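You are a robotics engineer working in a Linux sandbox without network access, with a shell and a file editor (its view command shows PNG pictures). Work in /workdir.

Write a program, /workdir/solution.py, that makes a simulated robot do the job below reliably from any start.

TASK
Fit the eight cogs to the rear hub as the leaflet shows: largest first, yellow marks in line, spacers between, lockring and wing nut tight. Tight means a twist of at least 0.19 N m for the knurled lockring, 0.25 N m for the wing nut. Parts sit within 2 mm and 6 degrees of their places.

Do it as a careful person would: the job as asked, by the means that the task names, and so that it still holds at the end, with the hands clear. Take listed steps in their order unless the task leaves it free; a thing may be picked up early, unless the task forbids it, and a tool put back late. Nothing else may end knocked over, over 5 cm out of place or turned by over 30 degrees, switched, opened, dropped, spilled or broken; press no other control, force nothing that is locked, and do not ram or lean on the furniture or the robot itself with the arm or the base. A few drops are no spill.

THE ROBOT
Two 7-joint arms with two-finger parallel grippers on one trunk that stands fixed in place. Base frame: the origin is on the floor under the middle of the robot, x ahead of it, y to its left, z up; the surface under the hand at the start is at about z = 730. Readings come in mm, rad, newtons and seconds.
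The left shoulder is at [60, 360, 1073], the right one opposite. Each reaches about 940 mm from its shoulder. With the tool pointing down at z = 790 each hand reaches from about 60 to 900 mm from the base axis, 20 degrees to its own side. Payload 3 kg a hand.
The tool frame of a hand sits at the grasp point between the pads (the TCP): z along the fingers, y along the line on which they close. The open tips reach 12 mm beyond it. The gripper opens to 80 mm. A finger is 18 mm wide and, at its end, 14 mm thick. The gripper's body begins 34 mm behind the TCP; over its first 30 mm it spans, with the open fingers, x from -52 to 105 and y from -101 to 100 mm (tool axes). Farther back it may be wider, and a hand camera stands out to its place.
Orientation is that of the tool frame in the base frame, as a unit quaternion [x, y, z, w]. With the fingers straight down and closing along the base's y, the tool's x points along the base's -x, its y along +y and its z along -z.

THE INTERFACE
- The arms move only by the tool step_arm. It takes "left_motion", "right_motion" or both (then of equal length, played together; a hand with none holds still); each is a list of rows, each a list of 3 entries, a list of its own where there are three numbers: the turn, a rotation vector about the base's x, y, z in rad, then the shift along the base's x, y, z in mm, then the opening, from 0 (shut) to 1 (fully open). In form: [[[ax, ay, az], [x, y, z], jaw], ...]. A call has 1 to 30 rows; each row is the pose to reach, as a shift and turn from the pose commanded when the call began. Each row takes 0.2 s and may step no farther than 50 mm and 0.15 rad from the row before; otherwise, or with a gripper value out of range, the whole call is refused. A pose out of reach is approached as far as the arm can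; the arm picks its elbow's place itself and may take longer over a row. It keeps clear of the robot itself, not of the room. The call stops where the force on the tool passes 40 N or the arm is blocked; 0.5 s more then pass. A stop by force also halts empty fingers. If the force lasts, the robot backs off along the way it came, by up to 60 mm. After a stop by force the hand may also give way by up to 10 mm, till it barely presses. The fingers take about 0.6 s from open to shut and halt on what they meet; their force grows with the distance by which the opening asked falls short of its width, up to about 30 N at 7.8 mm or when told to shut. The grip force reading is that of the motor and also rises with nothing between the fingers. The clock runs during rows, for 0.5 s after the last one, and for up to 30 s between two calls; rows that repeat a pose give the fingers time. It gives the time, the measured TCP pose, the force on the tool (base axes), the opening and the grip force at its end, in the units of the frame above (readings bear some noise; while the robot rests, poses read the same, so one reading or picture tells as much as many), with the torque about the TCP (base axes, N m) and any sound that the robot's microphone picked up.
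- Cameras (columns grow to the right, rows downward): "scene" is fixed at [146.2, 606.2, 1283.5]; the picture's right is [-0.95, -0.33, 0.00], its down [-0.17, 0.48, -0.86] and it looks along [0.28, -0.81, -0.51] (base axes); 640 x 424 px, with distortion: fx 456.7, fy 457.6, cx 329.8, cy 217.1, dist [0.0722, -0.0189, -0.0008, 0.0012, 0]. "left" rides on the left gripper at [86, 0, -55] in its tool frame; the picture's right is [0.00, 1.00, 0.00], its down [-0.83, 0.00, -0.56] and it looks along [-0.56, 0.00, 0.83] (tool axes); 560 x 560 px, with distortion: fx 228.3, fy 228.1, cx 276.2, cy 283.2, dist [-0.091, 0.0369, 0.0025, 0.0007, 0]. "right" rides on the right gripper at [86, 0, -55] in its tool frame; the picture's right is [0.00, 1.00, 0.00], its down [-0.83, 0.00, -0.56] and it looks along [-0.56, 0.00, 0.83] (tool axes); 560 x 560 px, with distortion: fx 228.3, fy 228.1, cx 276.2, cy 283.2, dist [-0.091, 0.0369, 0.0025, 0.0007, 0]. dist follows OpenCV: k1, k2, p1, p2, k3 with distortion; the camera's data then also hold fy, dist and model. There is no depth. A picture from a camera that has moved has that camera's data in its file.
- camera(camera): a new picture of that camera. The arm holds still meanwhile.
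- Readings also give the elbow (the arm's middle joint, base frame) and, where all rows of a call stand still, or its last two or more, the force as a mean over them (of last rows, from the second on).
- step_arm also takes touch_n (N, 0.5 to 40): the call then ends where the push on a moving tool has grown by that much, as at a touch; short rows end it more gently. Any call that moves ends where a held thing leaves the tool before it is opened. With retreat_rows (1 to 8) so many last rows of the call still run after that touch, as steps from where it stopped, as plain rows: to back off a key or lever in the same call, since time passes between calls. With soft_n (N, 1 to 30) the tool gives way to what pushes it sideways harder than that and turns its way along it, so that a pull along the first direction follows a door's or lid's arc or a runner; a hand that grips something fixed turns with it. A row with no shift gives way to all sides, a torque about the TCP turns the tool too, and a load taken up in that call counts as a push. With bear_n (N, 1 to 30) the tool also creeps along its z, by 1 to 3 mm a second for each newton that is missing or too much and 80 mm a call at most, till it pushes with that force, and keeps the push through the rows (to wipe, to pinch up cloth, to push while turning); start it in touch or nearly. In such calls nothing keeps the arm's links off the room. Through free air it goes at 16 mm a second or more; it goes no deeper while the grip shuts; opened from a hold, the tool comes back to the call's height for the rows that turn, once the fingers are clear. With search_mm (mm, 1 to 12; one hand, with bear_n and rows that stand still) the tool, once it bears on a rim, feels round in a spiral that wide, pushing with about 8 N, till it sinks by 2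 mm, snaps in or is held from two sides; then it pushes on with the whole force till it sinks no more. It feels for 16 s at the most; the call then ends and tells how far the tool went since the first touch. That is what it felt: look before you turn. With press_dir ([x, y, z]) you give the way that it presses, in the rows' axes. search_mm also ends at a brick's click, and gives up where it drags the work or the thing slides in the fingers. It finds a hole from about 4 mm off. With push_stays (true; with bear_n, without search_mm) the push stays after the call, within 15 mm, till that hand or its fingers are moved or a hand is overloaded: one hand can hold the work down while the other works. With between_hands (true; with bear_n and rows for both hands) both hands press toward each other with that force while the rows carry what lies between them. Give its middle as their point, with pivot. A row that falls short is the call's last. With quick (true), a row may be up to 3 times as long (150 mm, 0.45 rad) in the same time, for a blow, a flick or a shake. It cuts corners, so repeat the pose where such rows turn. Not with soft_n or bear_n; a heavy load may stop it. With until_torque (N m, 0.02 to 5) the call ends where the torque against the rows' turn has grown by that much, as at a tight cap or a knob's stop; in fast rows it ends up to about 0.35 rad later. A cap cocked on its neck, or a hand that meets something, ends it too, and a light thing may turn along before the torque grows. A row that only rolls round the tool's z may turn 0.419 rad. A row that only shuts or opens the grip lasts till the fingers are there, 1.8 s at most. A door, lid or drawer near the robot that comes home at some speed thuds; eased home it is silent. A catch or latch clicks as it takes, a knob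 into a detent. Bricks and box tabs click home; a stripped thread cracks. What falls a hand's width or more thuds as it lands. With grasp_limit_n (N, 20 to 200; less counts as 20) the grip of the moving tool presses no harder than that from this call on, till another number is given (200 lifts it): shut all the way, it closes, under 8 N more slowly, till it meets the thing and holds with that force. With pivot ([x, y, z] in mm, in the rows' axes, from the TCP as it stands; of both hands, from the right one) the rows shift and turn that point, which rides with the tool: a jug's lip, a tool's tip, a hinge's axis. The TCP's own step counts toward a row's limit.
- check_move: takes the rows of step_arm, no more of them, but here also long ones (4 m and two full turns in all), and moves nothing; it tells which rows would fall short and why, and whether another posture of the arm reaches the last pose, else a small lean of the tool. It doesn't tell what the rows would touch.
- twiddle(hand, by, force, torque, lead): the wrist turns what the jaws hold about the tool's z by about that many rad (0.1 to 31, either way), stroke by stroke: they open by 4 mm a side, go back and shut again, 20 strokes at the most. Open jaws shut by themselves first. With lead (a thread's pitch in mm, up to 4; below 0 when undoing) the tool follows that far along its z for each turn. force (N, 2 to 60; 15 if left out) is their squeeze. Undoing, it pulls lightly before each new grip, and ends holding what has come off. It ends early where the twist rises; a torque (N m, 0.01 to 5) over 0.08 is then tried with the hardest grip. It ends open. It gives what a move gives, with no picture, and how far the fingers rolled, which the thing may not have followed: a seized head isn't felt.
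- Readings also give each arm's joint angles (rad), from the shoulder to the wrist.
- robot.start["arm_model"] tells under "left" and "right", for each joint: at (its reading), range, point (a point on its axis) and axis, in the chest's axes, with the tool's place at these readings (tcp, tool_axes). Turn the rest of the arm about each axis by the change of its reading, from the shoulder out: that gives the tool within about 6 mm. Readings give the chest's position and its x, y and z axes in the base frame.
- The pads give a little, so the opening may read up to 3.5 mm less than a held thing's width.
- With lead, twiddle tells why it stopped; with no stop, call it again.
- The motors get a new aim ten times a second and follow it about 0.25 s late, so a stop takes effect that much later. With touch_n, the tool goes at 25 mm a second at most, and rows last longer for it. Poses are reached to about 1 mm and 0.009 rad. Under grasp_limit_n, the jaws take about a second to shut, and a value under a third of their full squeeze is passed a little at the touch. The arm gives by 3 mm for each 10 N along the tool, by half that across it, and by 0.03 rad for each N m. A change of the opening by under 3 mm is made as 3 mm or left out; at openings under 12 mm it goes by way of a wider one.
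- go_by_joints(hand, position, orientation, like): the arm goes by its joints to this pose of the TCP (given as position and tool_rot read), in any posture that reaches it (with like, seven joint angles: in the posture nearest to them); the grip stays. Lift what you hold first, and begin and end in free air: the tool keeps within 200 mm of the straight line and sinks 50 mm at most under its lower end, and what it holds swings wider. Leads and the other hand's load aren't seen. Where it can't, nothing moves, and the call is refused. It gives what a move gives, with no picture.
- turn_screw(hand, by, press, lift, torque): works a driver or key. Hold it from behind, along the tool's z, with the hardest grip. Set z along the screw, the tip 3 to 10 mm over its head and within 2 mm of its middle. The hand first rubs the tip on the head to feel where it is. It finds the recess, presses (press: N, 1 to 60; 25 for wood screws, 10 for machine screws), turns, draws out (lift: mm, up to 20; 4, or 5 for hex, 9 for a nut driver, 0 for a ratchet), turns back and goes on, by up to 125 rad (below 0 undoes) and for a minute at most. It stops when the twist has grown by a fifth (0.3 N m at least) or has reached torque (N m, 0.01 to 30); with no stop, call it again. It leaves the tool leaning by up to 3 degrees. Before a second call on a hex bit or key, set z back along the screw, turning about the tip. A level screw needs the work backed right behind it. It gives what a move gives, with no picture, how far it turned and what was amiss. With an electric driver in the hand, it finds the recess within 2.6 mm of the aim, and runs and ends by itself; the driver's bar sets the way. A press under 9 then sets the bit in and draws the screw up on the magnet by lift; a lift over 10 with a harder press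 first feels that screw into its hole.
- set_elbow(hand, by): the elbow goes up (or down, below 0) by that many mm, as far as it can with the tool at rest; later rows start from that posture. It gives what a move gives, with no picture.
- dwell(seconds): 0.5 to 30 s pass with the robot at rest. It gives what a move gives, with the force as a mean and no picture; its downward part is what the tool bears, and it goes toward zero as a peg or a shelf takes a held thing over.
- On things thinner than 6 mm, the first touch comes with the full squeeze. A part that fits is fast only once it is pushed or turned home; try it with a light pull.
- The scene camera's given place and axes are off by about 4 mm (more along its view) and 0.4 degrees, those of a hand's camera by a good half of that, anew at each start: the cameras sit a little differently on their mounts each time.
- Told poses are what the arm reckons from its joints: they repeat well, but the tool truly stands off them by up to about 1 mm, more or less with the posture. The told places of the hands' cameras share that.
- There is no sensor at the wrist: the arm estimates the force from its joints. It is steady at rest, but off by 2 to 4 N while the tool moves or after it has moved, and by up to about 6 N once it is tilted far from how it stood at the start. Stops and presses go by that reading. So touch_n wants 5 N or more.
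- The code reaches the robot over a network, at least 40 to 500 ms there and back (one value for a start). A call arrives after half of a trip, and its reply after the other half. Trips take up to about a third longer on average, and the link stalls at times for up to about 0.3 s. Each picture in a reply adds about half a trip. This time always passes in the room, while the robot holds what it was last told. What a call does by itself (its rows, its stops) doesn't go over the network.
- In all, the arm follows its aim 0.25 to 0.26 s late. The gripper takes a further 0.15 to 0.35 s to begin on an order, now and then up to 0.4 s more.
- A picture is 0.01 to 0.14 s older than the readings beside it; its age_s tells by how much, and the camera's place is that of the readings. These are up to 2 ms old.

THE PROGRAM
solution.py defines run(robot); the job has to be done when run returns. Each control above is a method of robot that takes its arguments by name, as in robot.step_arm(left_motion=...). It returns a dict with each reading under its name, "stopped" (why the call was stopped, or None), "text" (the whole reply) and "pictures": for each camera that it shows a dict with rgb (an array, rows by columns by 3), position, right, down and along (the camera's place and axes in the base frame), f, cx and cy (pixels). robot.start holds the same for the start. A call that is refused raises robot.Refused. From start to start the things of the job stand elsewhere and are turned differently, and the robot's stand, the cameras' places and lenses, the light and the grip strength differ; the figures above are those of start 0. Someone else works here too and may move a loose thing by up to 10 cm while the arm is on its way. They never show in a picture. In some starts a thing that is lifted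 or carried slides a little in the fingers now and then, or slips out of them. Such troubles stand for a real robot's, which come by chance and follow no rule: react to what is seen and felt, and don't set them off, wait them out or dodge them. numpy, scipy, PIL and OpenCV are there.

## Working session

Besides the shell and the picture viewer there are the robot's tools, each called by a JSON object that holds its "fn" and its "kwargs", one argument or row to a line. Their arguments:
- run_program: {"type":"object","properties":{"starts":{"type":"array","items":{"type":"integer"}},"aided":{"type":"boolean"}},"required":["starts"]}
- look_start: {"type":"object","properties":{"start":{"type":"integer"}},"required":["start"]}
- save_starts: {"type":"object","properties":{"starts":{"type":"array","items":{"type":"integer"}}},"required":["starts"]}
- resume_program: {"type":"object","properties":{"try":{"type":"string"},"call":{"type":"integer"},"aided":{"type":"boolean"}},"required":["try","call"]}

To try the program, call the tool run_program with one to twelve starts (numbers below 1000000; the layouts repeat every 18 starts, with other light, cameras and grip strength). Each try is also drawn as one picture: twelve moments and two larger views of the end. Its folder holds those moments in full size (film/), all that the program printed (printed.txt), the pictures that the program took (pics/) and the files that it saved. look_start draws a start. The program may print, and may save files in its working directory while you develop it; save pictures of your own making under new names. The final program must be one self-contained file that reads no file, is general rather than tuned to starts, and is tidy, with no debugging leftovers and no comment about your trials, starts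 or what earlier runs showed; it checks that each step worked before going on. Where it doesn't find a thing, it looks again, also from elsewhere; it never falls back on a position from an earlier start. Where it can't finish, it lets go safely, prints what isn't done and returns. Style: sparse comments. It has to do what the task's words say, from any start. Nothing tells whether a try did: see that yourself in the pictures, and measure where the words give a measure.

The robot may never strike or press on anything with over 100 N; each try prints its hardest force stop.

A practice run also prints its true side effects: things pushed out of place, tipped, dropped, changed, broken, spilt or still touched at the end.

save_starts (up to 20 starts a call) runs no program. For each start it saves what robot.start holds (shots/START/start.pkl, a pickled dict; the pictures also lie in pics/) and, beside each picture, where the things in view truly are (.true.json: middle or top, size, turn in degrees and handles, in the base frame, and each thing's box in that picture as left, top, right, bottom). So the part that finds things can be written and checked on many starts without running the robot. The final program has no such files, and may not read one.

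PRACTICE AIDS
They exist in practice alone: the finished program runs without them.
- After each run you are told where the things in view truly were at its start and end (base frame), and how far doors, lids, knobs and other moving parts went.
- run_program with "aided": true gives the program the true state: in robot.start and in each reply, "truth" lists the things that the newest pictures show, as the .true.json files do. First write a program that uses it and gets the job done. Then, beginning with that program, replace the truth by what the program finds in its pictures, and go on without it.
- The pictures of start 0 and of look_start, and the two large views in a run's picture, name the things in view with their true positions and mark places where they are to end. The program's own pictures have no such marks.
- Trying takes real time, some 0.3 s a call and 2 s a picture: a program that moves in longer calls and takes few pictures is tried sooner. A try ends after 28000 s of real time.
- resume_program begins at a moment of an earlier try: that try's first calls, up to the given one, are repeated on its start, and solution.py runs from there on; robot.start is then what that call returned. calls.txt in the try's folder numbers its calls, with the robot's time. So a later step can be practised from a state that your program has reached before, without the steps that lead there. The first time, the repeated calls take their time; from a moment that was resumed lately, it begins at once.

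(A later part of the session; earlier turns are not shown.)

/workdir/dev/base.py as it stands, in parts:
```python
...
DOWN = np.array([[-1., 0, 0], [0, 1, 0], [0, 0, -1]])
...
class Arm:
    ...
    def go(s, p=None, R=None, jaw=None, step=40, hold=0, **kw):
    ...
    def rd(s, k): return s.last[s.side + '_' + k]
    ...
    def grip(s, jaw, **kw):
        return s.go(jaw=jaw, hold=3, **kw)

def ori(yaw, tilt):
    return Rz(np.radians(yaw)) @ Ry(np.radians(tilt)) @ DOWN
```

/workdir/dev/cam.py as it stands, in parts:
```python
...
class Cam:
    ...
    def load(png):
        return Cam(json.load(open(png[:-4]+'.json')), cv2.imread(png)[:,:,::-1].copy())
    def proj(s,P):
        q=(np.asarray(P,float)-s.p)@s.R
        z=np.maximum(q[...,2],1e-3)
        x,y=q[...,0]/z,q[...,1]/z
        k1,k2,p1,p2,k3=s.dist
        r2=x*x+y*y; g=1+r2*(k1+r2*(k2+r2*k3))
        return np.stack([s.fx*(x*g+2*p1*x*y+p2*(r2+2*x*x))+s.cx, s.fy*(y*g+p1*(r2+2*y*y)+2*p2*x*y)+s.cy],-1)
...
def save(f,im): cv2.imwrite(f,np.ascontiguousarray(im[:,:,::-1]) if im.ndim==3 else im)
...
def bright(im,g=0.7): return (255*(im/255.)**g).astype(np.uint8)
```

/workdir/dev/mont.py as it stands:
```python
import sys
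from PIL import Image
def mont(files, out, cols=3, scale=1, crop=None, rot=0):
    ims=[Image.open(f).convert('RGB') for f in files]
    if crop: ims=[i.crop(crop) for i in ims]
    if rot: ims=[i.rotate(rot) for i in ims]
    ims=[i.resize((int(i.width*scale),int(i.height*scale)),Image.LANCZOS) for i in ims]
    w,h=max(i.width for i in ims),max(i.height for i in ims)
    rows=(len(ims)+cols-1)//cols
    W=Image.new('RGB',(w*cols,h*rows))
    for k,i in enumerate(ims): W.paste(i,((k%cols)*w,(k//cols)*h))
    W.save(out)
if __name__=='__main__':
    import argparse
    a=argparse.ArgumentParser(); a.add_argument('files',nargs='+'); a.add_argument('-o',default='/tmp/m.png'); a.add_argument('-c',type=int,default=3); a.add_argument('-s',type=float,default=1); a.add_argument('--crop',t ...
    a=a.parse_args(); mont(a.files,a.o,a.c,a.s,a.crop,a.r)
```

{"fn": "run_program", "kwargs": {
  "starts": [0],
  "aided": true
}}

```text
start 0: the program ran to its end; ended at 126 s after 61 calls; force stops 0; side effects: none; picture: runs/006_start0/film.png
truly, at the start (base frame, mm): twenty-one tooth cog middle [445.0, 50.0, 762.0], turned -80.0 degrees; cog spacer middle [550.0, -290.0, 756.0], turned -90.0 degrees; nineteen tooth cog middle [340.0, 145.0, 762.0], turned -115.0 degrees; cog spacer middle [550.0, -370.0, 756.0], turned -90.0 degrees; seventeen tooth cog middle [560.0, 50.0, 762.0], turned -60.0 degrees; cog spacer middle [550.0, -450.0, 756.0], turned -90.0 degrees; sixteen tooth cog middle [560.0, 155.0, 762.0], turned -105.0 degrees; cog spacer middle [475.0, -330.0, 756.0], turned -90.0 degrees; fifteen tooth cog middle [332.0, 35.0, 762.0], turned -90.0 degrees; cog spacer middle [475.0, -410.0, 756.0], turned -90.0 degrees; fourteen tooth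 cog middle [445.0, 160.0, 762.0], turned -70.0 degrees; cog spacer middle [475.0, -490.0, 756.0], turned -90.0 degrees; thirteen tooth cog middle [560.0, -45.0, 762.0], turned -125.0 degrees; cog spacer middle [400.0, -290.0, 756.0], turned -90.0 degrees; twelve tooth cog middle [445.0, -53.0, 762.0], turned -75.0 degrees; axle sleeve middle [309.0, -126.0, 748.0], turned 16.0 degrees
truly, at the end (base frame, mm): twenty-one tooth cog middle [453.0, 50.0, 762.0], turned -88.0 degrees; cog spacer middle [550.0, -290.0, 756.0], turned -90.0 degrees; nineteen tooth cog middle [299.0, 111.0, 749.0], turned -46.0 degrees; cog spacer middle [550.0, -370.0, 756.0], turned -90.0 degrees; seventeen tooth cog middle [560.0, 50.0, 762.0], turned -60.0 degrees; cog spacer middle [550.0, -450.0, 756.0], turned -90.0 degrees; sixteen tooth cog middle [560.0, 155.0, 762.0], turned -105.0 degrees; cog spacer middle [475.0, -330.0, 756.0], turned -90.0 degrees; fifteen tooth cog middle [332.0, 35.0, 762.0], turned -90.0 degrees; cog spacer middle [475.0, -410.0, 756.0], turned -90.0 degrees; fourteen tooth cog middle [445.0, 160.0, 762.0], turned -70.0 degrees; cog spacer middle [475.0, -490.0, 756.0], turned -90.0 degrees; thirteen tooth cog middle [560.0, -45.0, 762.0], turned -125.0 degrees; cog spacer middle [400.0, -290.0, 756.0], turned -90.0 degrees; twelve tooth cog middle [445.0, -53.0, 762.0], turned -75.0 degrees; axle sleeve middle [309.0, -126.0, 748.0], turned 16.0 degrees
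0.0, 0.4, 0.0] [0.401, 0.503, 0.18, 2.018, 0.246, 1.154, 0.421]
up 16 [-0.2 -0.3  0.2] [ 0.002  0.001 -0.001] [0.9, -0.6, 0.9] [0.398, 0.468, 0.182, 2.021, 0.25, 1.182, 0.426]
down 16 [-0.1 -0.4 -0.5] [ 0.004  0.003 -0.001] [0.8, -1.2, 0.9] [0.4, 0.501, 0.18, 2.018, 0.246, 1.152, 0.421]
up 16 [-0.  -0.2 -0.2] [ 0.002  0.001 -0.001] [-0.5, -1.5, 0.9] [0.398, 0.468, 0.183, 2.021, 0.248, 1.182, 0.426]
down 16 [ 0.3 -0.5 -0.2] [ 0.002  0.003 -0.001] [0.1, -0.2, 1.7] [0.4, 0.501, 0.182, 2.018, 0.246, 1.154, 0.421]
up 16 fast [ 0.2 -0.3 -0.1] [ 0.002  0.001 -0.001] [1.5, 0.3, 0.8] [0.396, 0.468, 0.183, 2.021, 0.248, 1.182, 0.428]
down 16 fast + hold [ 0.2 -0.8  0.4] [ 0.002  0.001 -0.001] [0.8, -0.5, 1.8] [0.4, 0.501, 0.182, 2.018, 0.246, 1.154, 0.422]
up 16 fast [ 0.4 -0.7  0.7] [ 0.003  0.001 -0.003] [-0.2, -0.9, 1.1] [0.396, 0.468, 0.185, 2.021, 0.248, 1.183, 0.428]
down 16 fast + hold [0.4 0.1 0. ] [ 0.002  0.001 -0.001] [1.2, -1.4, 1.9] [0.398, 0.501, 0.183, 2.018, 0.244, 1.152, 0.421]
up 16 fast [ 0.3  0.  -0.2] [ 0.002  0.001 -0.001] [2.3, 1.9, 1.5] [0.394, 0.468, 0.185, 2.021, 0.246, 1.182, 0.428]
down 16 fast + hold [ 0.3 -0.4  0.2] [ 0.002  0.001 -0.001] [0.3, 0.0, 2.2] [0.398, 0.501, 0.183, 2.018, 0.244, 1.154, 0.422]
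down w 79.9 f 0.1 F [2.0, 0.5, 2.3] p [473.7, 49.9, 770.6]
    [([445.0, 50.0, 762.0], -80.0, 1)]
grip w 0.0 f 23.5 F [4.1, -0.8, 7.7] p [474.6, 50.0, 772.0]
    [([449.0, 50.0, 773.0], -85.0, 34)]
lift w 0.0 f 23.6 F [2.6, 0.1, 0.8] p [473.0, 49.4, 809.8]
    [([446.0, 50.0, 762.0], -84.0, 0)]
wait w 0.0 f 23.3 F [2.5, 0.2, 0.8] p [473.0, 49.4, 809.8]
    [([446.0, 50.0, 762.0], -84.0, 0)]
STOP stopped in row 8 (left hand): the force on the tool changed by as much as was asked; the commanded pose now lies on the row's line, as far along as the tool got
back w 0.0 f 22.9 F [2.9, 0.1, 4.4] p [473.6, 49.1, 772.3]
down w 79.9 f 0.0 F [2.1, 0.0, 1.0] p [358.0, 145.6, 770.1]
    [([340.0, 145.0, 762.0], -115.0, 0)]
grip w 16.5 f 30.2 F [7.3, -7.8, 14.4] p [362.0, 142.1, 776.2]
    [([330.0, 124.0, 771.0], -68.0, 53)]
lift w 3.2 f 29.7 F [3.4, -4.7, 0.1] p [358.3, 143.7, 810.4]
    [([320.0, 128.0, 787.0], -33.0, 70)]
wait w 3.0 f 29.9 F [3.0, -3.7, 2.4] p [358.2, 143.8, 811.2]
    [([320.0, 129.0, 788.0], -32.0, 71)]
STOP stopped in row 5 (left hand): the force on the tool changed by as much as was asked; the commanded pose now lies on the row's line, as far along as the tool got
back w 0.0 f 23.6 F [-0.9, -0.3, -0.1] p [357.9, 144.7, 796.6]
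```

```bash
cd /workdir; D=$(ls -d runs/* | tail -1); cat $D/printed.txt; python3 dev/mont.py $(ls $D/pics/*left.png | sed -n 2,9p) -s 1.5 -c 4 --crop 110 190 440 450
```

```text
arrive [ 0.4 -0.8 -0.4] [ 0.003  0.005 -0.003] [0.1, 0.0, 1.7] [0.401, 0.469, 0.18, 2.019, 0.25, 1.183, 0.426]
hold [ 0.6 -0.5  0. ] [ 0.002  0.001 -0.001] [0.3, 0.1, 1.9] [0.401, 0.468, 0.18, 2.023, 0.25, 1.182, 0.426]
hold [ 0.5 -0.5 -0.1] [ 0.002  0.001 -0.001] [0.4, 0.2, 1.9] [0.401, 0.468, 0.18, 2.023, 0.25, 1.182, 0.426]
hold [ 0.5 -0.5 -0.1] [ 0.002  0.001 -0.001] [0.4, 0.0, 2.0] [0.401, 0.468, 0.18, 2.023, 0.25, 1.182, 0.426]
hold [ 0.5 -0.5 -0.1] [ 0.002  0.001 -0.001] [0.3, 0.2, 1.9] [0.401, 0.468, 0.18, 2.023, 0.25, 1.182, 0.426]
dwell [ 0.5 -0.5 -0.1] [ 0.002  0.001 -0.001] [0.4, 0.2, 1.8] [0.401, 0.468, 0.18, 2.023, 0.25, 1.182, 0.426]
+0.1x [ 0.4 -0.5 -0.1] [ 0.002  0.001 -0.001] [0.4, 0.2, 1.9] [0.401, 0.468, 0.18, 2.023, 0.25, 1.182, 0.426]
+0.1x [ 0.4 -0.5 -0.1] [ 0.002  0.001 -0.001] [0.4, 0.1, 1.8] [0.401, 0.468, 0.18, 2.023, 0.25, 1.182, 0.426]
+0.1x [ 0.3 -0.5 -0.1] [ 0.002  0.001 -0.001] [0.3, 0.2, 1.9] [0.401, 0.468, 0.18, 2.023, 0.25, 1.182, 0.426]
+0.1x [ 0.2 -0.5 -0.1] [ 0.002  0.001 -0.001] [0.4, 0.2, 1.9] [0.401, 0.468, 0.18, 2.023, 0.25, 1.182, 0.426]
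+0.1x [ 0.1 -0.5 -0.1] [ 0.002  0.001 -0.001] [0.4, 0.2, 1.9] [0.401, 0.468, 0.18, 2.023, 0.25, 1.182, 0.426]
+0.1x [-0.  -0.5 -0.1] [ 0.002  0.001 -0.001] [0.3, 0.1, 1.8] [0.401, 0.468, 0.18, 2.023, 0.25, 1.182, 0.426]
+0.1x [-0.2 -0.5 -0.1] [ 0.002  0.001 -0.001] [0.3, 0.2, 1.9] [0.401, 0.468, 0.18, 2.023, 0.25, 1.182, 0.426]
+0.1x [ 0.5  0.  -0.3] [ 0.002  0.001 -0.001] [0.3, 0.0, 1.7] [0.4, 0.469, 0.18, 2.019, 0.25, 1.183, 0.426]
-2z [ 0.2 -0.3  0.5] [ 0.004  0.003 -0.001] [0.4, -0.4, 2.4] [0.401, 0.471, 0.18, 2.019, 0.25, 1.18, 0.426]
-2z [ 0.1 -0.5  0.4] [ 0.004  0.003 -0.001] [0.2, -0.2, 1.8] [0.401, 0.475, 0.18, 2.019, 0.25, 1.176, 0.424]
-2z [ 0.1 -0.3  0.4] [ 0.004  0.001 -0.001] [0.3, 0.0, 1.5] [0.401, 0.48, 0.18, 2.019, 0.25, 1.173, 0.424]
-2z [ 0.1 -0.4  0.2] [ 0.004  0.001 -0.001] [0.0, -0.1, 1.1] [0.401, 0.483, 0.18, 2.019, 0.25, 1.168, 0.422]
-2z [-0.  -0.3  0.5] [ 0.004  0.001 -0.001] [0.0, -0.4, 1.3] [0.401, 0.487, 0.178, 2.019, 0.248, 1.164, 0.422]
-2z [ 0.3 -0.3  0.3] [ 0.004  0.001 -0.001] [-0.4, -0.5, 1.1] [0.401, 0.492, 0.178, 2.018, 0.248, 1.161, 0.422]
-2z [ 0.3 -0.4  0.3] [ 0.002  0.003 -0.001] [-0.4, -0.5, 1.3] [0.403, 0.496, 0.178, 2.018, 0.248, 1.157, 0.421]
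-2z [ 0.3 -0.3  0. ] [ 0.002  0.003 -0.001] [-0.5, -0.5, 0.9] [0.403, 0.501, 0.178, 2.018, 0.248, 1.154, 0.421]
up 16 [-0.  -0.2  0.2] [ 0.004  0.001 -0.001] [1.4, -0.9, 0.8] [0.4, 0.468, 0.18, 2.021, 0.25, 1.182, 0.426]
down 16 [ 0.3 -0.2 -0.2] [ 0.004  0.003 -0.001] [1.2, -0.9, 2.5] [0.401, 0.501, 0.178, 2.018, 0.248, 1.154, 0.421]
up 16 [ 0.3 -0.2  0.4] [ 0.002  0.001 -0.001] [0.5, -0.1, 0.1] [0.398, 0.468, 0.182, 2.021, 0.25, 1.182, 0.426]
down 16 [ 0.6 -0.2 -0.3] [ 0.002  0.003 -0.001] [0.0, 0.4, 0.0] [0.401, 0.503, 0.18, 2.018, 0.246, 1.154, 0.421]
up 16 [-0.2 -0.3  0.2] [ 0.002  0.001 -0.001] [0.9, -0.6, 0.9] [0.398, 0.468, 0.182, 2.021, 0.25, 1.182, 0.426]
down 16 [-0.1 -0.4 -0.5] [ 0.004  0.003 -0.001] [0.8, -1.2, 0.9] [0.4, 0.501, 0.18, 2.018, 0.246, 1.152, 0.421]
up 16 [-0.  -0.2 -0.2] [ 0.002  0.001 -0.001] [-0.5, -1.5, 0.9] [0.398, 0.468, 0.183, 2.021, 0.248, 1.182, 0.426]
down 16 [ 0.3 -0.5 -0.2] [ 0.002  0.003 -0.001] [0.1, -0.2, 1.7] [0.4, 0.501, 0.182, 2.018, 0.246, 1.154, 0.421]
up 16 fast [ 0.2 -0.3 -0.1] [ 0.002  0.001 -0.001] [1.5, 0.3, 0.8] [0.396, 0.468, 0.183, 2.021, 0.248, 1.182, 0.428]
down 16 fast + hold [ 0.2 -0.8  0.4] [ 0.002  0.001 -0.001] [0.8, -0.5, 1.8] [0.4, 0.501, 0.182, 2.018, 0.246, 1.154, 0.422]
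up 16 fast [ 0.4 -0.7  0.7] [ 0.003  0.001 -0.003] [-0.2, -0.9, 1.1] [0.396, 0.468, 0.185, 2.021, 0.248, 1.183, 0.428]
down 16 fast + hold [0.4 0.1 0. ] [ 0.002  0.001 -0.001] [1.2, -1.4, 1.9] [0.398, 0.501, 0.183, 2.018, 0.244, 1.152, 0.421]
up 16 fast [ 0.3  0.  -0.2] [ 0.002  0.001 -0.001] [2.3, 1.9, 1.5] [0.394, 0.468, 0.185, 2.021, 0.246, 1.182, 0.428]
down 16 fast + hold [ 0.3 -0.4  0.2] [ 0.002  0.001 -0.001] [0.3, 0.0, 2.2] [0.398, 0.501, 0.183, 2.018, 0.244, 1.154, 0.422]
down w 79.9 f 0.1 F [2.0, 0.5, 2.3] p [473.7, 49.9, 770.6]
    [([445.0, 50.0, 762.0], -80.0, 1)]
grip w 0.0 f 23.5 F [4.1, -0.8, 7.7] p [474.6, 50.0, 772.0]
    [([449.0, 50.0, 773.0], -85.0, 34)]
lift w 0.0 f 23.6 F [2.6, 0.1, 0.8] p [473.0, 49.4, 809.8]
    [([446.0, 50.0, 762.0], -84.0, 0)]
wait w 0.0 f 23.3 F [2.5, 0.2, 0.8] p [473.0, 49.4, 809.8]
    [([446.0, 50.0, 762.0], -84.0, 0)]
STOP stopped in row 8 (left hand): the force on the tool changed by as much as was asked; the commanded pose now lies on the row's line, as far along as the tool got
back w 0.0 f 22.9 F [2.9, 0.1, 4.4] p [473.6, 49.1, 772.3]
down w 79.9 f 0.0 F [2.1, 0.0, 1.0] p [358.0, 145.6, 770.1]
    [([340.0, 145.0, 762.0], -115.0, 0)]
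grip w 16.5 f 30.2 F [7.3, -7.8, 14.4] p [362.0, 142.1, 776.2]
    [([330.0, 124.0, 771.0], -68.0, 53)]
lift w 3.2 f 29.7 F [3.4, -4.7, 0.1] p [358.3, 143.7, 810.4]
    [([320.0, 128.0, 787.0], -33.0, 70)]
wait w 3.0 f 29.9 F [3.0, -3.7, 2.4] p [358.2, 143.8, 811.2]
    [([320.0, 129.0, 788.0], -32.0, 71)]
STOP stopped in row 5 (left hand): the force on the tool changed by as much as was asked; the commanded pose now lies on the row's line, as far along as the tool got
back w 0.0 f 23.6 F [-0.9, -0.3, -0.1] p [357.9, 144.7, 796.6]
```

View /tmp/m.png

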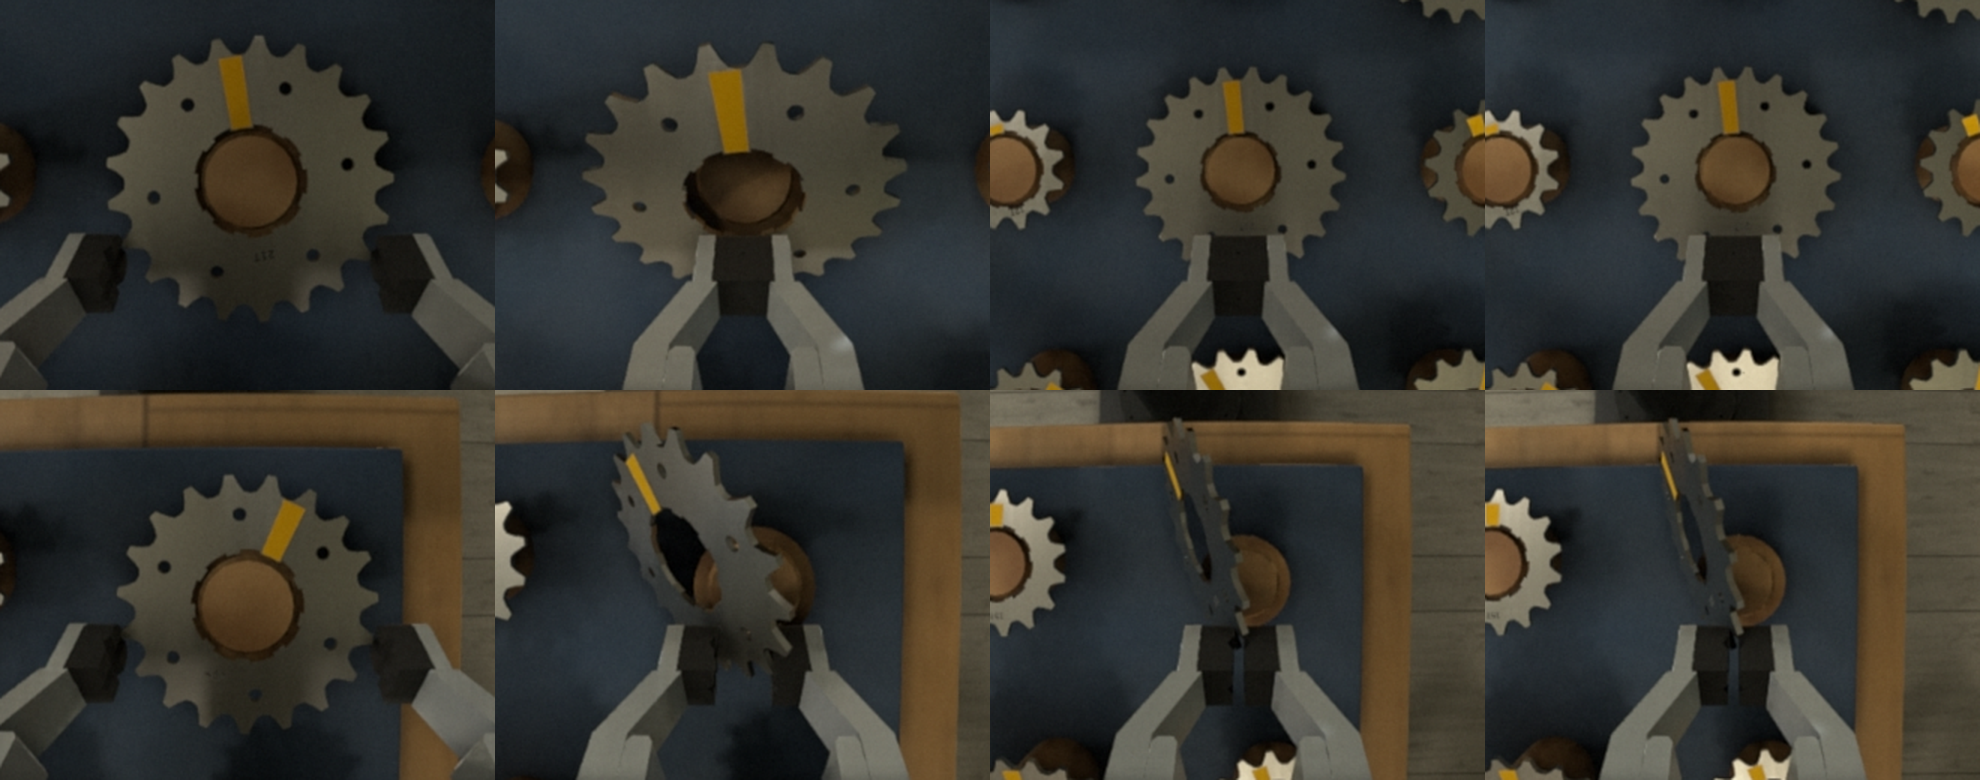

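```bash
cd /workdir; cat > /tmp/a.py <<'EOF'
import sys,glob; sys.path.insert(0,'/workdir/dev')
from cam import *
from scipy.ndimage import map_coordinates, gaussian_filter
from scipy.optimize import least_squares
import matplotlib; matplotlib.use('Agg')
EOF
python3 /tmp/a.py; cat > /tmp/a.py <<'EOF'
import sys,glob; sys.path.insert(0,'/workdir/dev')
from cam import *
from scipy.ndimage import map_coordinates, gaussian_filter
from scipy.optimize import least_squares, minimize
fs=sorted(glob.glob('runs/006_start0/pics/*left.png'))[1:]
f4=sorted(glob.glob('runs/004_start0/pics/*left.png'))[1:]
f5=sorted(glob.glob('runs/005_start0/pics/*left.png'))[1:]
out=[]
for f,p,N,yaw in [(fs[0],(445,50),21,-80),(fs[4],(340,145),19,-115),(f4[1],(332,35),15,-90),(f4[0],(445,-53),12,-75)]:
    c=Cam.load(f); g=c.rgb.astype(float); g=g[...,0]
    rp=12.7/2/np.sin(np.pi/N)
    def polar(x,n,rs,ths):
        a=np.radians(yaw)+x[2]+ths[None,:,None]+2*np.pi*np.arange(n)[:,None,None]/n
        P=np.stack([p[0]+x[0]+rs*np.cos(a),p[1]+x[1]+rs*np.sin(a),763+x[3]*np.cos(a)*rs/40+x[4]*np.sin(a)*rs/40+0*a*rs],-1)
        uv=c.proj(P); return map_coordinates(g,[uv[...,1],uv[...,0]],order=1)
    rs=rp+np.arange(-7,4,0.05); ths=np.arange(-8,8,0.05)/rp
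    def cost(x):
        I=polar([x[0],x[1],0,x[2],x[3]],N,rs[::5],ths[::5]); I=(I-I.mean((1,2),keepdims=True))/I.std((1,2),keepdims=True); return -I.mean(0).var()
    best=min((minimize(cost,[a,b,0,0],method='Powell') for a in(-1,1) for b in (-1,2)),key=lambda r:r.fun); x=best.x
    x=[x[0],x[1],0,x[2],x[3]]
    print(N,np.round(x,2),best.fun)
    I=polar(x,N,rs,ths); I=np.median((I-I.mean((1,2),keepdims=True))/I.std((1,2),keepdims=True),0)
    lo,hi=np.percentile(I,5),np.percentile(I,80); m=(lo+hi)/2
    prof=[(round(t*rp,2),round(float(rs[np.argmax(row<m)]-rp),2)) for t,row in zip(ths[::10],I[::10])]
    print(prof)
    out.append(np.clip((I.T[::-1]-lo)/(hi-lo)*255,0,255).astype(np.uint8))
    I=polar(x,1,np.arange(12,22,0.05),np.radians(np.arange(-90-180,-90+180,0.28125)))[0]
    out.append(np.clip(I.T[::-1]/I.max()*255,0,255).astype(np.uint8))
save('/tmp/m.png',np.vstack([np.hstack(out[0::2])]+out[1::2]))
EOF
python3 /tmp/a.py
```

```text
21 [ 0.65  0.14  0.   -0.62 -0.69] -0.9390541629608028
[(np.float64(-8.0), -4.6), (np.float64(-7.5), -4.75), (np.float64(-7.0), -4.8), (np.float64(-6.5), -4.8), (np.float64(-6.0), -4.75), (np.float64(-5.5), -4.7), (np.float64(-5.0), -4.55), (np.float64(-4.5), -4.35), (np.float64(-4.0), -3.85), (np.float64(-3.5), -3.2), (np.float64(-3.0), -2.5), (np.float64(-2.5), -1.4), (np.float64(-2.0), -0.3), (np.float64(-1.5), 0.6), (np.float64(-1.0), 0.85), (np.float64(-0.5), 0.9), (np.float64(-0.0), 0.9), (np.float64(0.5), 0.85), (np.float64(1.0), 0.65), (np.float64(1.5), -0.2), (np.float64(2.0), -1.4), (np.float64(2.5), -2.4), (np.float64(3.0), -3.1), (np.float64(3.5), -3.75), (np.float64(4.0), -4.25), (np.float64(4.5), -4.5), (np.float64(5.0), -4.65), (np.float64(5.5), -4.75), (np.float64(6.0), -4.8), (np.float64(6.5), -4.8), (np.float64(7.0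), -4.7), (np.float64(7.5), -4.6)]
19 [-0.06 -0.07  0.    0.05  0.04] -0.9042179169312877
[(np.float64(-8.0), -4.5), (np.float64(-7.5), -4.6), (np.float64(-7.0), -4.7), (np.float64(-6.5), -4.75), (np.float64(-6.0), -4.75), (np.float64(-5.5), -4.65), (np.float64(-5.0), -4.55), (np.float64(-4.5), -4.4), (np.float64(-4.0), -4.05), (np.float64(-3.5), -3.4), (np.float64(-3.0), -2.7), (np.float64(-2.5), -1.9), (np.float64(-2.0), -0.85), (np.float64(-1.5), 0.4), (np.float64(-1.0), 0.8), (np.float64(-0.5), 0.9), (np.float64(-0.0), 0.9), (np.float64(0.5), 0.9), (np.float64(1.0), 0.85), (np.float64(1.5), 0.4), (np.float64(2.0), -0.8), (np.float64(2.5), -1.95), (np.float64(3.0), -2.75), (np.float64(3.5), -3.4), (np.float64(4.0), -4.0), (np.float64(4.5), -4.35), (np.float64(5.0), -4.55), (np.float64(5.5), -4.65), (np.float64(6.0), -4.75), (np.float64(6.5), -4.75), (np.float64(7.0), -4.7), (np.float64(7.5), -4.6)]
15 [2.38 0.   0.   0.25 0.22] -0.9536565633204755
[(np.float64(-8.0), -4.0), (np.float64(-7.5), -4.15), (np.float64(-7.0), -4.25), (np.float64(-6.5), -4.3), (np.float64(-6.0), -4.3), (np.float64(-5.5), -4.2), (np.float64(-5.0), -4.1), (np.float64(-4.5), -3.95), (np.float64(-4.0), -3.6), (np.float64(-3.5), -3.0), (np.float64(-3.0), -2.35), (np.float64(-2.5), -1.6), (np.float64(-2.0), -0.45), (np.float64(-1.5), 0.65), (np.float64(-1.0), 1.3), (np.float64(-0.5), 1.4), (np.float64(-0.0), 1.4), (np.float64(0.5), 1.4), (np.float64(1.0), 1.35), (np.float64(1.5), 0.9), (np.float64(2.0), -0.3), (np.float64(2.5), -1.3), (np.float64(3.0), -2.2), (np.float64(3.5), -2.85), (np.float64(4.0), -3.5), (np.float64(4.5), -3.9), (np.float64(5.0), -4.05), (np.float64(5.5), -4.2), (np.float64(6.0), -4.3), (np.float64(6.5), -4.3), (np.float64(7.0), -4.25), (np.float64(7.5), -4.15)]
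12 [-0.52  2.57  0.    0.04  0.04] -0.7323470584564489
[(np.float64(-8.0), -4.05), (np.float64(-7.5), -4.2), (np.float64(-7.0), -4.25), (np.float64(-6.5), -4.25), (np.float64(-6.0), -4.25), (np.float64(-5.5), -4.15), (np.float64(-5.0), -4.05), (np.float64(-4.5), -3.85), (np.float64(-4.0), -3.5), (np.float64(-3.5), -2.85), (np.float64(-3.0), -2.2), (np.float64(-2.5), -1.15), (np.float64(-2.0), -0.25), (np.float64(-1.5), 0.75), (np.float64(-1.0), 1.3), (np.float64(-0.5), 1.4), (np.float64(-0.0), 1.4), (np.float64(0.5), 1.45), (np.float64(1.0), 1.3), (np.float64(1.5), 0.85), (np.float64(2.0), -0.1), (np.float64(2.5), -1.45), (np.float64(3.0), -2.3), (np.float64(3.5), -2.95), (np.float64(4.0), -3.55), (np.float64(4.5), -3.9), (np.float64(5.0), -4.05), (np.float64(5.5), -4.2), (np.float64(6.0), -4.25), (np.float64(6.5), -4.3), (np.float64(7.0), -4.25), (np.float64(7.5), -4.1)]Traceback (most recent call last):
  File "/tmp/a.py", line 5, in <module>
    import matplotlib; matplotlib.use('Agg')
    ^^^^^^^^^^^^^^^^^
ModuleNotFoundError: No module named 'matplotlib'
```

View /tmp/m.png

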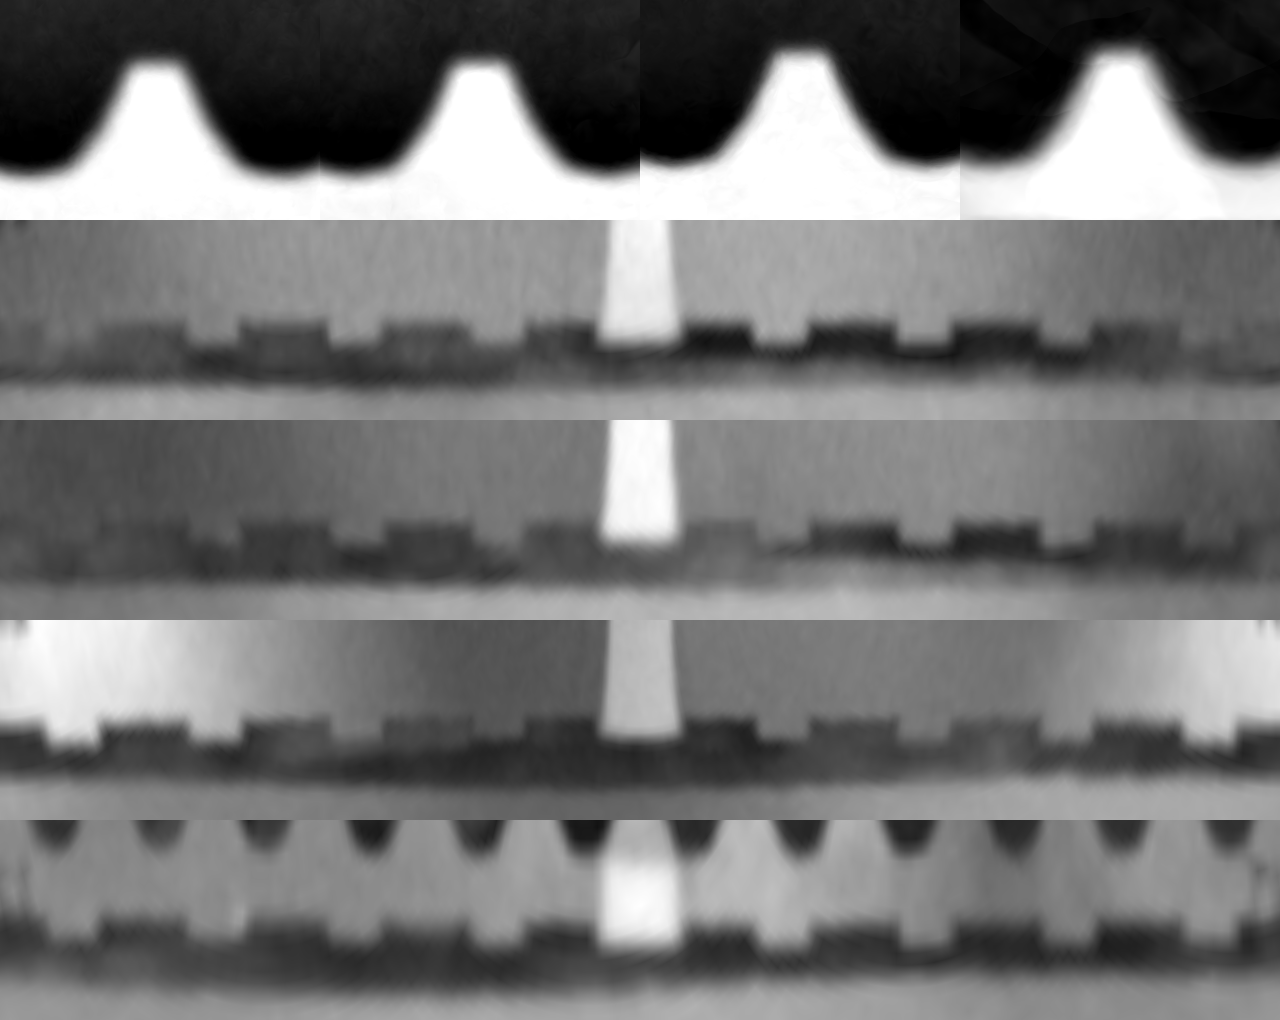

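```bash
cd /workdir; cat > dev/fit.py <<'EOF'
import numpy as np, cv2
from scipy.spatial.transform import Rotation as Rot
from cam import *
TOOTH_T=[0,1.2,1.5,2.0,2.5,3.0,3.5,4.0,4.5,5.0,5.5,6.4]
TOOTH_R=[1.45,1.45,0.8,-0.3,-1.4,-2.27,-2.9,-3.55,-3.9,-4.05,-4.17,-4.25]
def pitch_r(n): return 6.35/np.sin(np.pi/n)
def polar(r,a,z=0): return np.stack([r*np.cos(a),r*np.sin(a),z+0*a],-1)
def curve(f,u,sign=1):
    P=f(u); T=f(u+1e-3)-f(u-1e-3); T/=np.linalg.norm(T,axis=1,keepdims=True)
    return P, T*sign
def cog_model(n):
    # frame: x along the yellow mark, z up, origin on the top face
    rp=pitch_r(n); Ps=[];Ts=[]
    t=np.array([-6.2,-5.2,-4.2,-3.3,-2.7,-2.2,-1.75,-0.5,0.5,1.75,2.2,2.7,3.3,4.2,5.2])
    for k in range(n):
        P,T=curve(lambda u: polar(rp+np.interp(abs(u),TOOTH_T,TOOTH_R),np.pi/2+2*np.pi*k/n+u/rp),t); Ps.append(P);Ts.append(T)
    for k in range(9):
        for r,a in ((16.0,np.array([-3.,3])),(17.0,np.array([14.,20,26]))):
            P,T=curve(lambda u: polar(r+0*u,u),np.radians(40*k+a),-1); Ps.append(P);Ts.append(T)
    return np.vstack(Ps),np.vstack(Ts)
def circle(r,z=0,n=60,sign=1):
    return curve(lambda u: polar(r+0*u,u,z),np.arange(n)*2*np.pi/n,sign)
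def edges(c,P,T,reach):
    if not hasattr(c,'g'): c.g=cv2.GaussianBlur(np.sqrt(c.rgb.astype(np.float32)*255),(0,0),0.7)
    uv=c.proj(P); t=c.proj(P+0.1*T)-uv; t/=np.linalg.norm(t,axis=1,keepdims=True)+1e-9
    n=np.stack([t[:,1],-t[:,0]],1)
    s=np.arange(-reach-1,reach+1.01,0.25)
    I=0
    for k in (-0.7,0,0.7):
        q=(uv[:,None]+s[None,:,None]*n[:,None]+k*t[:,None]).astype(np.float32)
        I=I+cv2.remap(c.g,q[...,0],q[...,1],cv2.INTER_CUBIC,borderMode=cv2.BORDER_REPLICATE)/3
    G=np.linalg.norm(I[:,4:]-I[:,:-4],axis=2); s=s[2:-2]
    peak=np.zeros_like(G); peak[:,1:-1]=np.where((G[:,1:-1]>=G[:,:-2])&(G[:,1:-1]>G[:,2:]),G[:,1:-1],0)
    k=np.clip(np.argmax(peak*np.exp(-0.5*(s/reach)**2),1),1,len(s)-2); i=np.arange(len(k))
    a,b,d=G[i,k-1],G[i,k],G[i,k+1]
    off=s[k]+0.25*np.clip(0.5*(a-d)/(a-2*b+d-1e-9),-1,1)
    ok=(uv>4).all(1)&(uv<np.array(c.rgb.shape[1::-1])-5).all(1)
    return uv+off[:,None]*n,n,peak[i,k]*ok
def fit(cams,model,p,R,free=(0,1,2,3,4,5),reaches=(6,4,3,2,1.5,1.5),thick=0,mask=None):
    P0,T0=model; p=np.array(p,float); R=R.copy(); free=list(free)
    for reach in reaches:
        A=[];b=[];W=[];dbg=[]
        for c in cams:
            P=p+P0@R.T; T=T0@R.T
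            N=np.cross(T,R[:,2]); v=c.p-P; v/=np.linalg.norm(v,axis=1,keepdims=True)
            wall=np.maximum((N*v).sum(1),0)*thick*c.fx/np.linalg.norm(c.p-P,axis=1)
            q,n,g=edges(c,P,T,reach)
            uv=c.proj(P); J=[]
            for j in range(6):
                e=np.eye(3)[j%3]
                dP=e*0.01 if j<3 else np.cross(e,P-p)*0.01/30
                J.append(((c.proj(P+dP)-uv)*n).sum(1)/0.01)
            w=np.clip(g/12,0,1)**2/(1+(wall/0.4)**2)
            if mask is not None: w=w*mask(c,uv)
            A.append(np.array(J).T[:,free]); b.append(((q-uv)*n).sum(1)); W.append(w); dbg.append((uv,q,w))
        A,b,W=np.vstack(A),np.hstack(b),np.hstack(W); x=np.zeros(len(free))
        for it in range(6):
            r=b-A@x; w=W/(1+(r/(0.2*reach))**2)**(1 if it<3 else 2)
            x=np.linalg.solve((A.T*w)@A+0.05*np.eye(len(free)),(A.T*w)@b)
        d=np.zeros(6); d[free]=x; p=p+d[:3]; R=Rot.from_rotvec(d[3:]/30).as_matrix()@R
    r=b-A@x
    return p,R,dict(inl=(W*(abs(r)<0.5)).sum()/W.sum(),rms=np.sqrt((w*r*r).sum()/w.sum()),n=W.sum(),dbg=dbg)
def draw(c,info,k=0,scale=4):
    uv,q,w=info['dbg'][k]; lo=np.maximum(uv.min(0)-12,0).astype(int); hi=(uv.max(0)+12).astype(int)
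    im=cv2.resize(bright(c.rgb[lo[1]:hi[1],lo[0]:hi[0]],0.6),None,fx=scale,fy=scale,interpolation=cv2.INTER_CUBIC)
    for a,ww in zip(uv,w): cv2.circle(im,tuple(((a-lo+.5)*scale).astype(int)),1,(0,255,0) if ww>0.3 else (255,0,0),-1)
    return im
def Rz(a): return Rot.from_rotvec([0,0,a]).as_matrix()
def desc(p,R): return f"p {np.round(p,2)} mark {np.degrees(np.arctan2(R[1,0],R[0,0]))%360:.2f} lean {np.round(np.degrees(R[:2,2]),2)}"
EOF
cat dev/base.py > solution.py; cat >> solution.py <<'EOF'

def run(robot):
    L, R = Arm(robot, 'left'), Arm(robot, 'right')
    def show(tag, A):
        print(tag, 'w', A.rd('width'), 'f', A.rd('finger_force'), 'F', A.rd('ft_force'), 'p', A.rd('position'), end=' ')
    def tr(n):
        print('   ', [(t['centre'], t['yaw'], t['tilt']) for t in L.last['truth'] if t['name'].startswith(n)])
    R.go([450, -400, 1080], DOWN)
    for name, c, off, yaw in [('twenty', (445, 50), 29.5, 10), ('nineteen', (340, 145), 13, -25)]:
        Q = ori(yaw, 0)
        p = np.array([c[0], c[1], 762]) - Q @ [off, 0, 7]
        L.go(p + [0, 0, 150], Q, jaw=1)
        L.go(p + [0, 0, 30] - Q[:, 0] * 15, Q, jaw=1)
        L.go(p - Q[:, 0] * 15, Q, step=5, touch_n=8)
        L.go(p, Q, step=2, touch_n=8); show('in', L)
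        robot.camera(camera='left'); tr(name)
        L.grip(0, grasp_limit_n=20); show('grip', L)
        robot.camera(camera='left'); tr(name)
        L.go(p + [0, 0, 12], step=5); show('lift', L)
        robot.camera(camera='left'); tr(name)
        L.last = robot.dwell(seconds=20); show('wait', L)
        robot.camera(camera='left'); tr(name)
        L.go(p, step=5, touch_n=8); show('back', L); tr(name)
        L.grip(1)
        L.go(p - Q[:, 0] * 15, Q, jaw=1)
        L.go(L.p + [0, 0, 150], Q, jaw=1)
EOF
```

```text
(no output)
```

{"fn": "run_program", "kwargs": {
  "starts": [0],
  "aided": true
}}

```text
start 0: the program ran to its end; ended at 78 s after 31 calls; force stops 0; side effects: none; picture: runs/007_start0/film.png
truly, at the start (base frame, mm): twenty-one tooth cog middle [445.0, 50.0, 762.0], turned -80.0 degrees; cog spacer middle [550.0, -290.0, 756.0], turned -90.0 degrees; nineteen tooth cog middle [340.0, 145.0, 762.0], turned -115.0 degrees; cog spacer middle [550.0, -370.0, 756.0], turned -90.0 degrees; seventeen tooth cog middle [560.0, 50.0, 762.0], turned -60.0 degrees; cog spacer middle [550.0, -450.0, 756.0], turned -90.0 degrees; sixteen tooth cog middle [560.0, 155.0, 762.0], turned -105.0 degrees; cog spacer middle [475.0, -330.0, 756.0], turned -90.0 degrees; fifteen tooth cog middle [332.0, 35.0, 762.0], turned -90.0 degrees; cog spacer middle [475.0, -410.0, 756.0], turned -90.0 degrees; fourteen tooth cog middle [445.0, 160.0, 762.0], turned -70.0 degrees; cog spacer middle [475.0, -490.0, 756.0], turned -90.0 degrees; thirteen tooth cog middle [560.0, -45.0, 762.0], turned -125.0 degrees; cog spacer middle [400.0, -290.0, 756.0], turned -90.0 degrees; twelve tooth cog middle [445.0, -53.0, 762.0], turned -75.0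 degrees; axle sleeve middle [309.0, -126.0, 748.0], turned 16.0 degrees
truly, at the end (base frame, mm): twenty-one tooth cog middle [426.0, 47.0, 759.0], turned -68.0 degrees; cog spacer middle [550.0, -290.0, 756.0], turned -90.0 degrees; nineteen tooth cog middle [340.0, 145.0, 762.0], turned -115.0 degrees; cog spacer middle [550.0, -370.0, 756.0], turned -90.0 degrees; seventeen tooth cog middle [560.0, 50.0, 762.0], turned -60.0 degrees; cog spacer middle [550.0, -450.0, 756.0], turned -90.0 degrees; sixteen tooth cog middle [560.0, 155.0, 762.0], turned -105.0 degrees; cog spacer middle [475.0, -330.0, 756.0], turned -90.0 degrees; fifteen tooth cog middle [332.0, 35.0, 762.0], turned -90.0 degrees; cog spacer middle [475.0, -410.0, 756.0], turned -90.0 degrees; fourteen tooth cog middle [445.0, 160.0, 762.0], turned -70.0 degrees; cog spacer middle [475.0, -490.0, 756.0], turned -90.0 degrees; thirteen tooth cog middle [560.0, -45.0, 762.0], turned -125.0 degrees; cog spacer middle [400.0, -290.0, 756.0], turned -90.0 degrees; twelve tooth cog middle [445.0, -53.0, 762.0], turned -75.0 degrees; axle sleeve middle [309.0, -126.0, 748.0], turned 16.0 degrees
in w 79.9 f 0.1 F [0.0, 0.4, 2.6] p [473.8, 55.3, 769.1]     [([445.0, 50.0, 762.0], -80.0, 0)]
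grip w 76.7 f 18.1 F [0.3, 0.3, 2.5] p [474.1, 55.2, 769.2]     [([445.0, 50.0, 762.0], -80.0, 0)]
STOP stopped in row 3 (left hand): the held thing left the tool; the commanded pose is now the measured one
lift w 64.8 f 0.0 F [-0.4, 0.2, 1.1] p [473.9, 55.3, 779.3]     [([437.0, 49.0, 762.0], -77.0, 13)]
wait w 0.0 f 17.7 F [-0.3, -0.2, 0.5] p [474.1, 55.4, 779.2]     [([426.0, 47.0, 759.0], -68.0, 26)]
back w 0.0 f 17.7 F [-0.7, 0.5, 2.2] p [474.3, 55.2, 769.1]     [([426.0, 47.0, 759.0], -68.0, 26)]
in w 79.9 f 0.0 F [0.0, -0.2, 2.1] p [351.8, 139.5, 769.0]     [([340.0, 145.0, 762.0], -115.0, 0)]
grip w 78.6 f 17.7 F [0.0, -0.1, 2.1] p [351.9, 139.5, 769.1]     [([340.0, 145.0, 762.0], -115.0, 0)]
lift w 78.6 f 17.7 F [0.4, -1.3, 0.7] p [351.9, 139.8, 781.3]     [([340.0, 145.0, 774.0], -115.0, 0)]
wait w 78.6 f 17.8 F [0.5, -1.4, 0.7] p [352.0, 139.9, 781.1]     [([340.0, 145.0, 774.0], -115.0, 0)]
back w 78.6 f 18.3 F [1.5, -0.3, 0.4] p [352.4, 139.4, 769.2]     [([340.0, 145.0, 762.0], -115.0, 0)]
```

```bash
cd /workdir; D=$(ls -d runs/* | tail -1); python3 dev/mont.py $(ls $D/pics/*left.png | sed -n 2,9p) -s 1.2 -c 4 --crop 100 170 460 450
```

```text
(no output)
```

View /tmp/m.png

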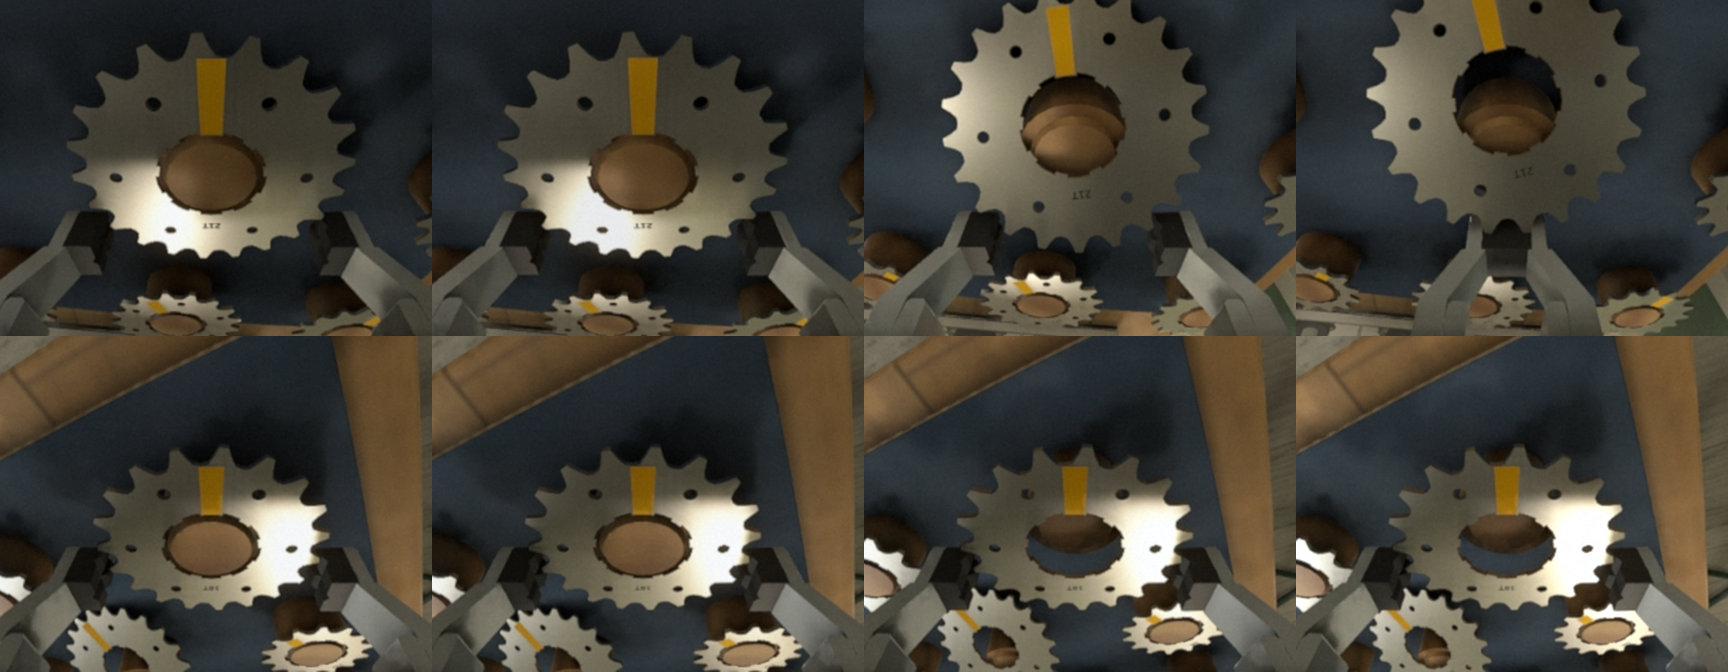

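```bash
cd /workdir; cat >> dev/base.py <<'EOF'
SLEEVES = [(309,-126),(371,99),(420,200),(653,-27),(265,-247),(578,-242),(695,-82),(658,-40),(491,113),(318,-201),(559,-31),(485,240),(516,124),(383,-237),(376,255),(395,-386),(542,93),(348,88)]
def thing(o, n): return [t for t in o['truth'] if t['name'].startswith(n)]
def layout(robot):
    s = thing(robot.start, 'axle')
    if not s: return -1
    return int(np.argmin([np.hypot(s[0]['centre'][0] - x, s[0]['centre'][1] - y) for x, y in SLEEVES]))
EOF
cat dev/base.py > solution.py; cat >> solution.py <<'EOF'

def run(robot):
    L, R = Arm(robot, 'left'), Arm(robot, 'right')
    def show(tag, A):
        print(tag, 'w', A.rd('width'), 'f', A.rd('finger_force'), 'F', A.rd('ft_force'), 'p', A.rd('position'), end=' ')
    def tr(n):
        print('   ', [(t['centre'], t['yaw'], t['tilt']) for t in L.last['truth'] if t['name'].startswith(n)])
    k = layout(robot)
    if k == 0:
        L.go([445, 160, 850], ori(20, 0))
        for dz in (-3, -5, -6.5, -8, -9.5):
            L.go([445, 160, 762 + dz], step=5, touch_n=8)
            L.grip(0); show(('14T', dz), L); tr('fourteen')
            L.grip(1)
        robot.camera(camera='left')
        L.go([445, 160, 850])
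    off, dz = {0: (28, 7), 9: (29, 7), 10: (28, 2), 13: (30, 7)}[k]
    name = 'twenty'; c = thing(robot.start, name)[0]['centre']
    Q = ori(10, 0)
    p = np.array([c[0], c[1], 762]) - Q @ [off, 0, dz]
    L.go(p + [0, 0, 200], Q, jaw=1)
    L.go(p + [0, 0, 30] - Q[:, 0] * 10, Q, jaw=1)
    L.go(p - Q[:, 0] * 10, Q, step=5, touch_n=8)
    L.go(p, Q, step=2, touch_n=8); show('in', L); tr(name)
    L.grip(0); show('grip', L); tr(name)
    robot.camera(camera='left')
    for h in (1, 2, 4, 8):
        L.go(p + [0, 0, h], step=0.5); show('lift', L); tr(name)
    robot.camera(camera='left')
    L.last = robot.dwell(seconds=20); show('wait', L); tr(name)
    robot.camera(camera='left')
EOF
```

```text
(no output)
```

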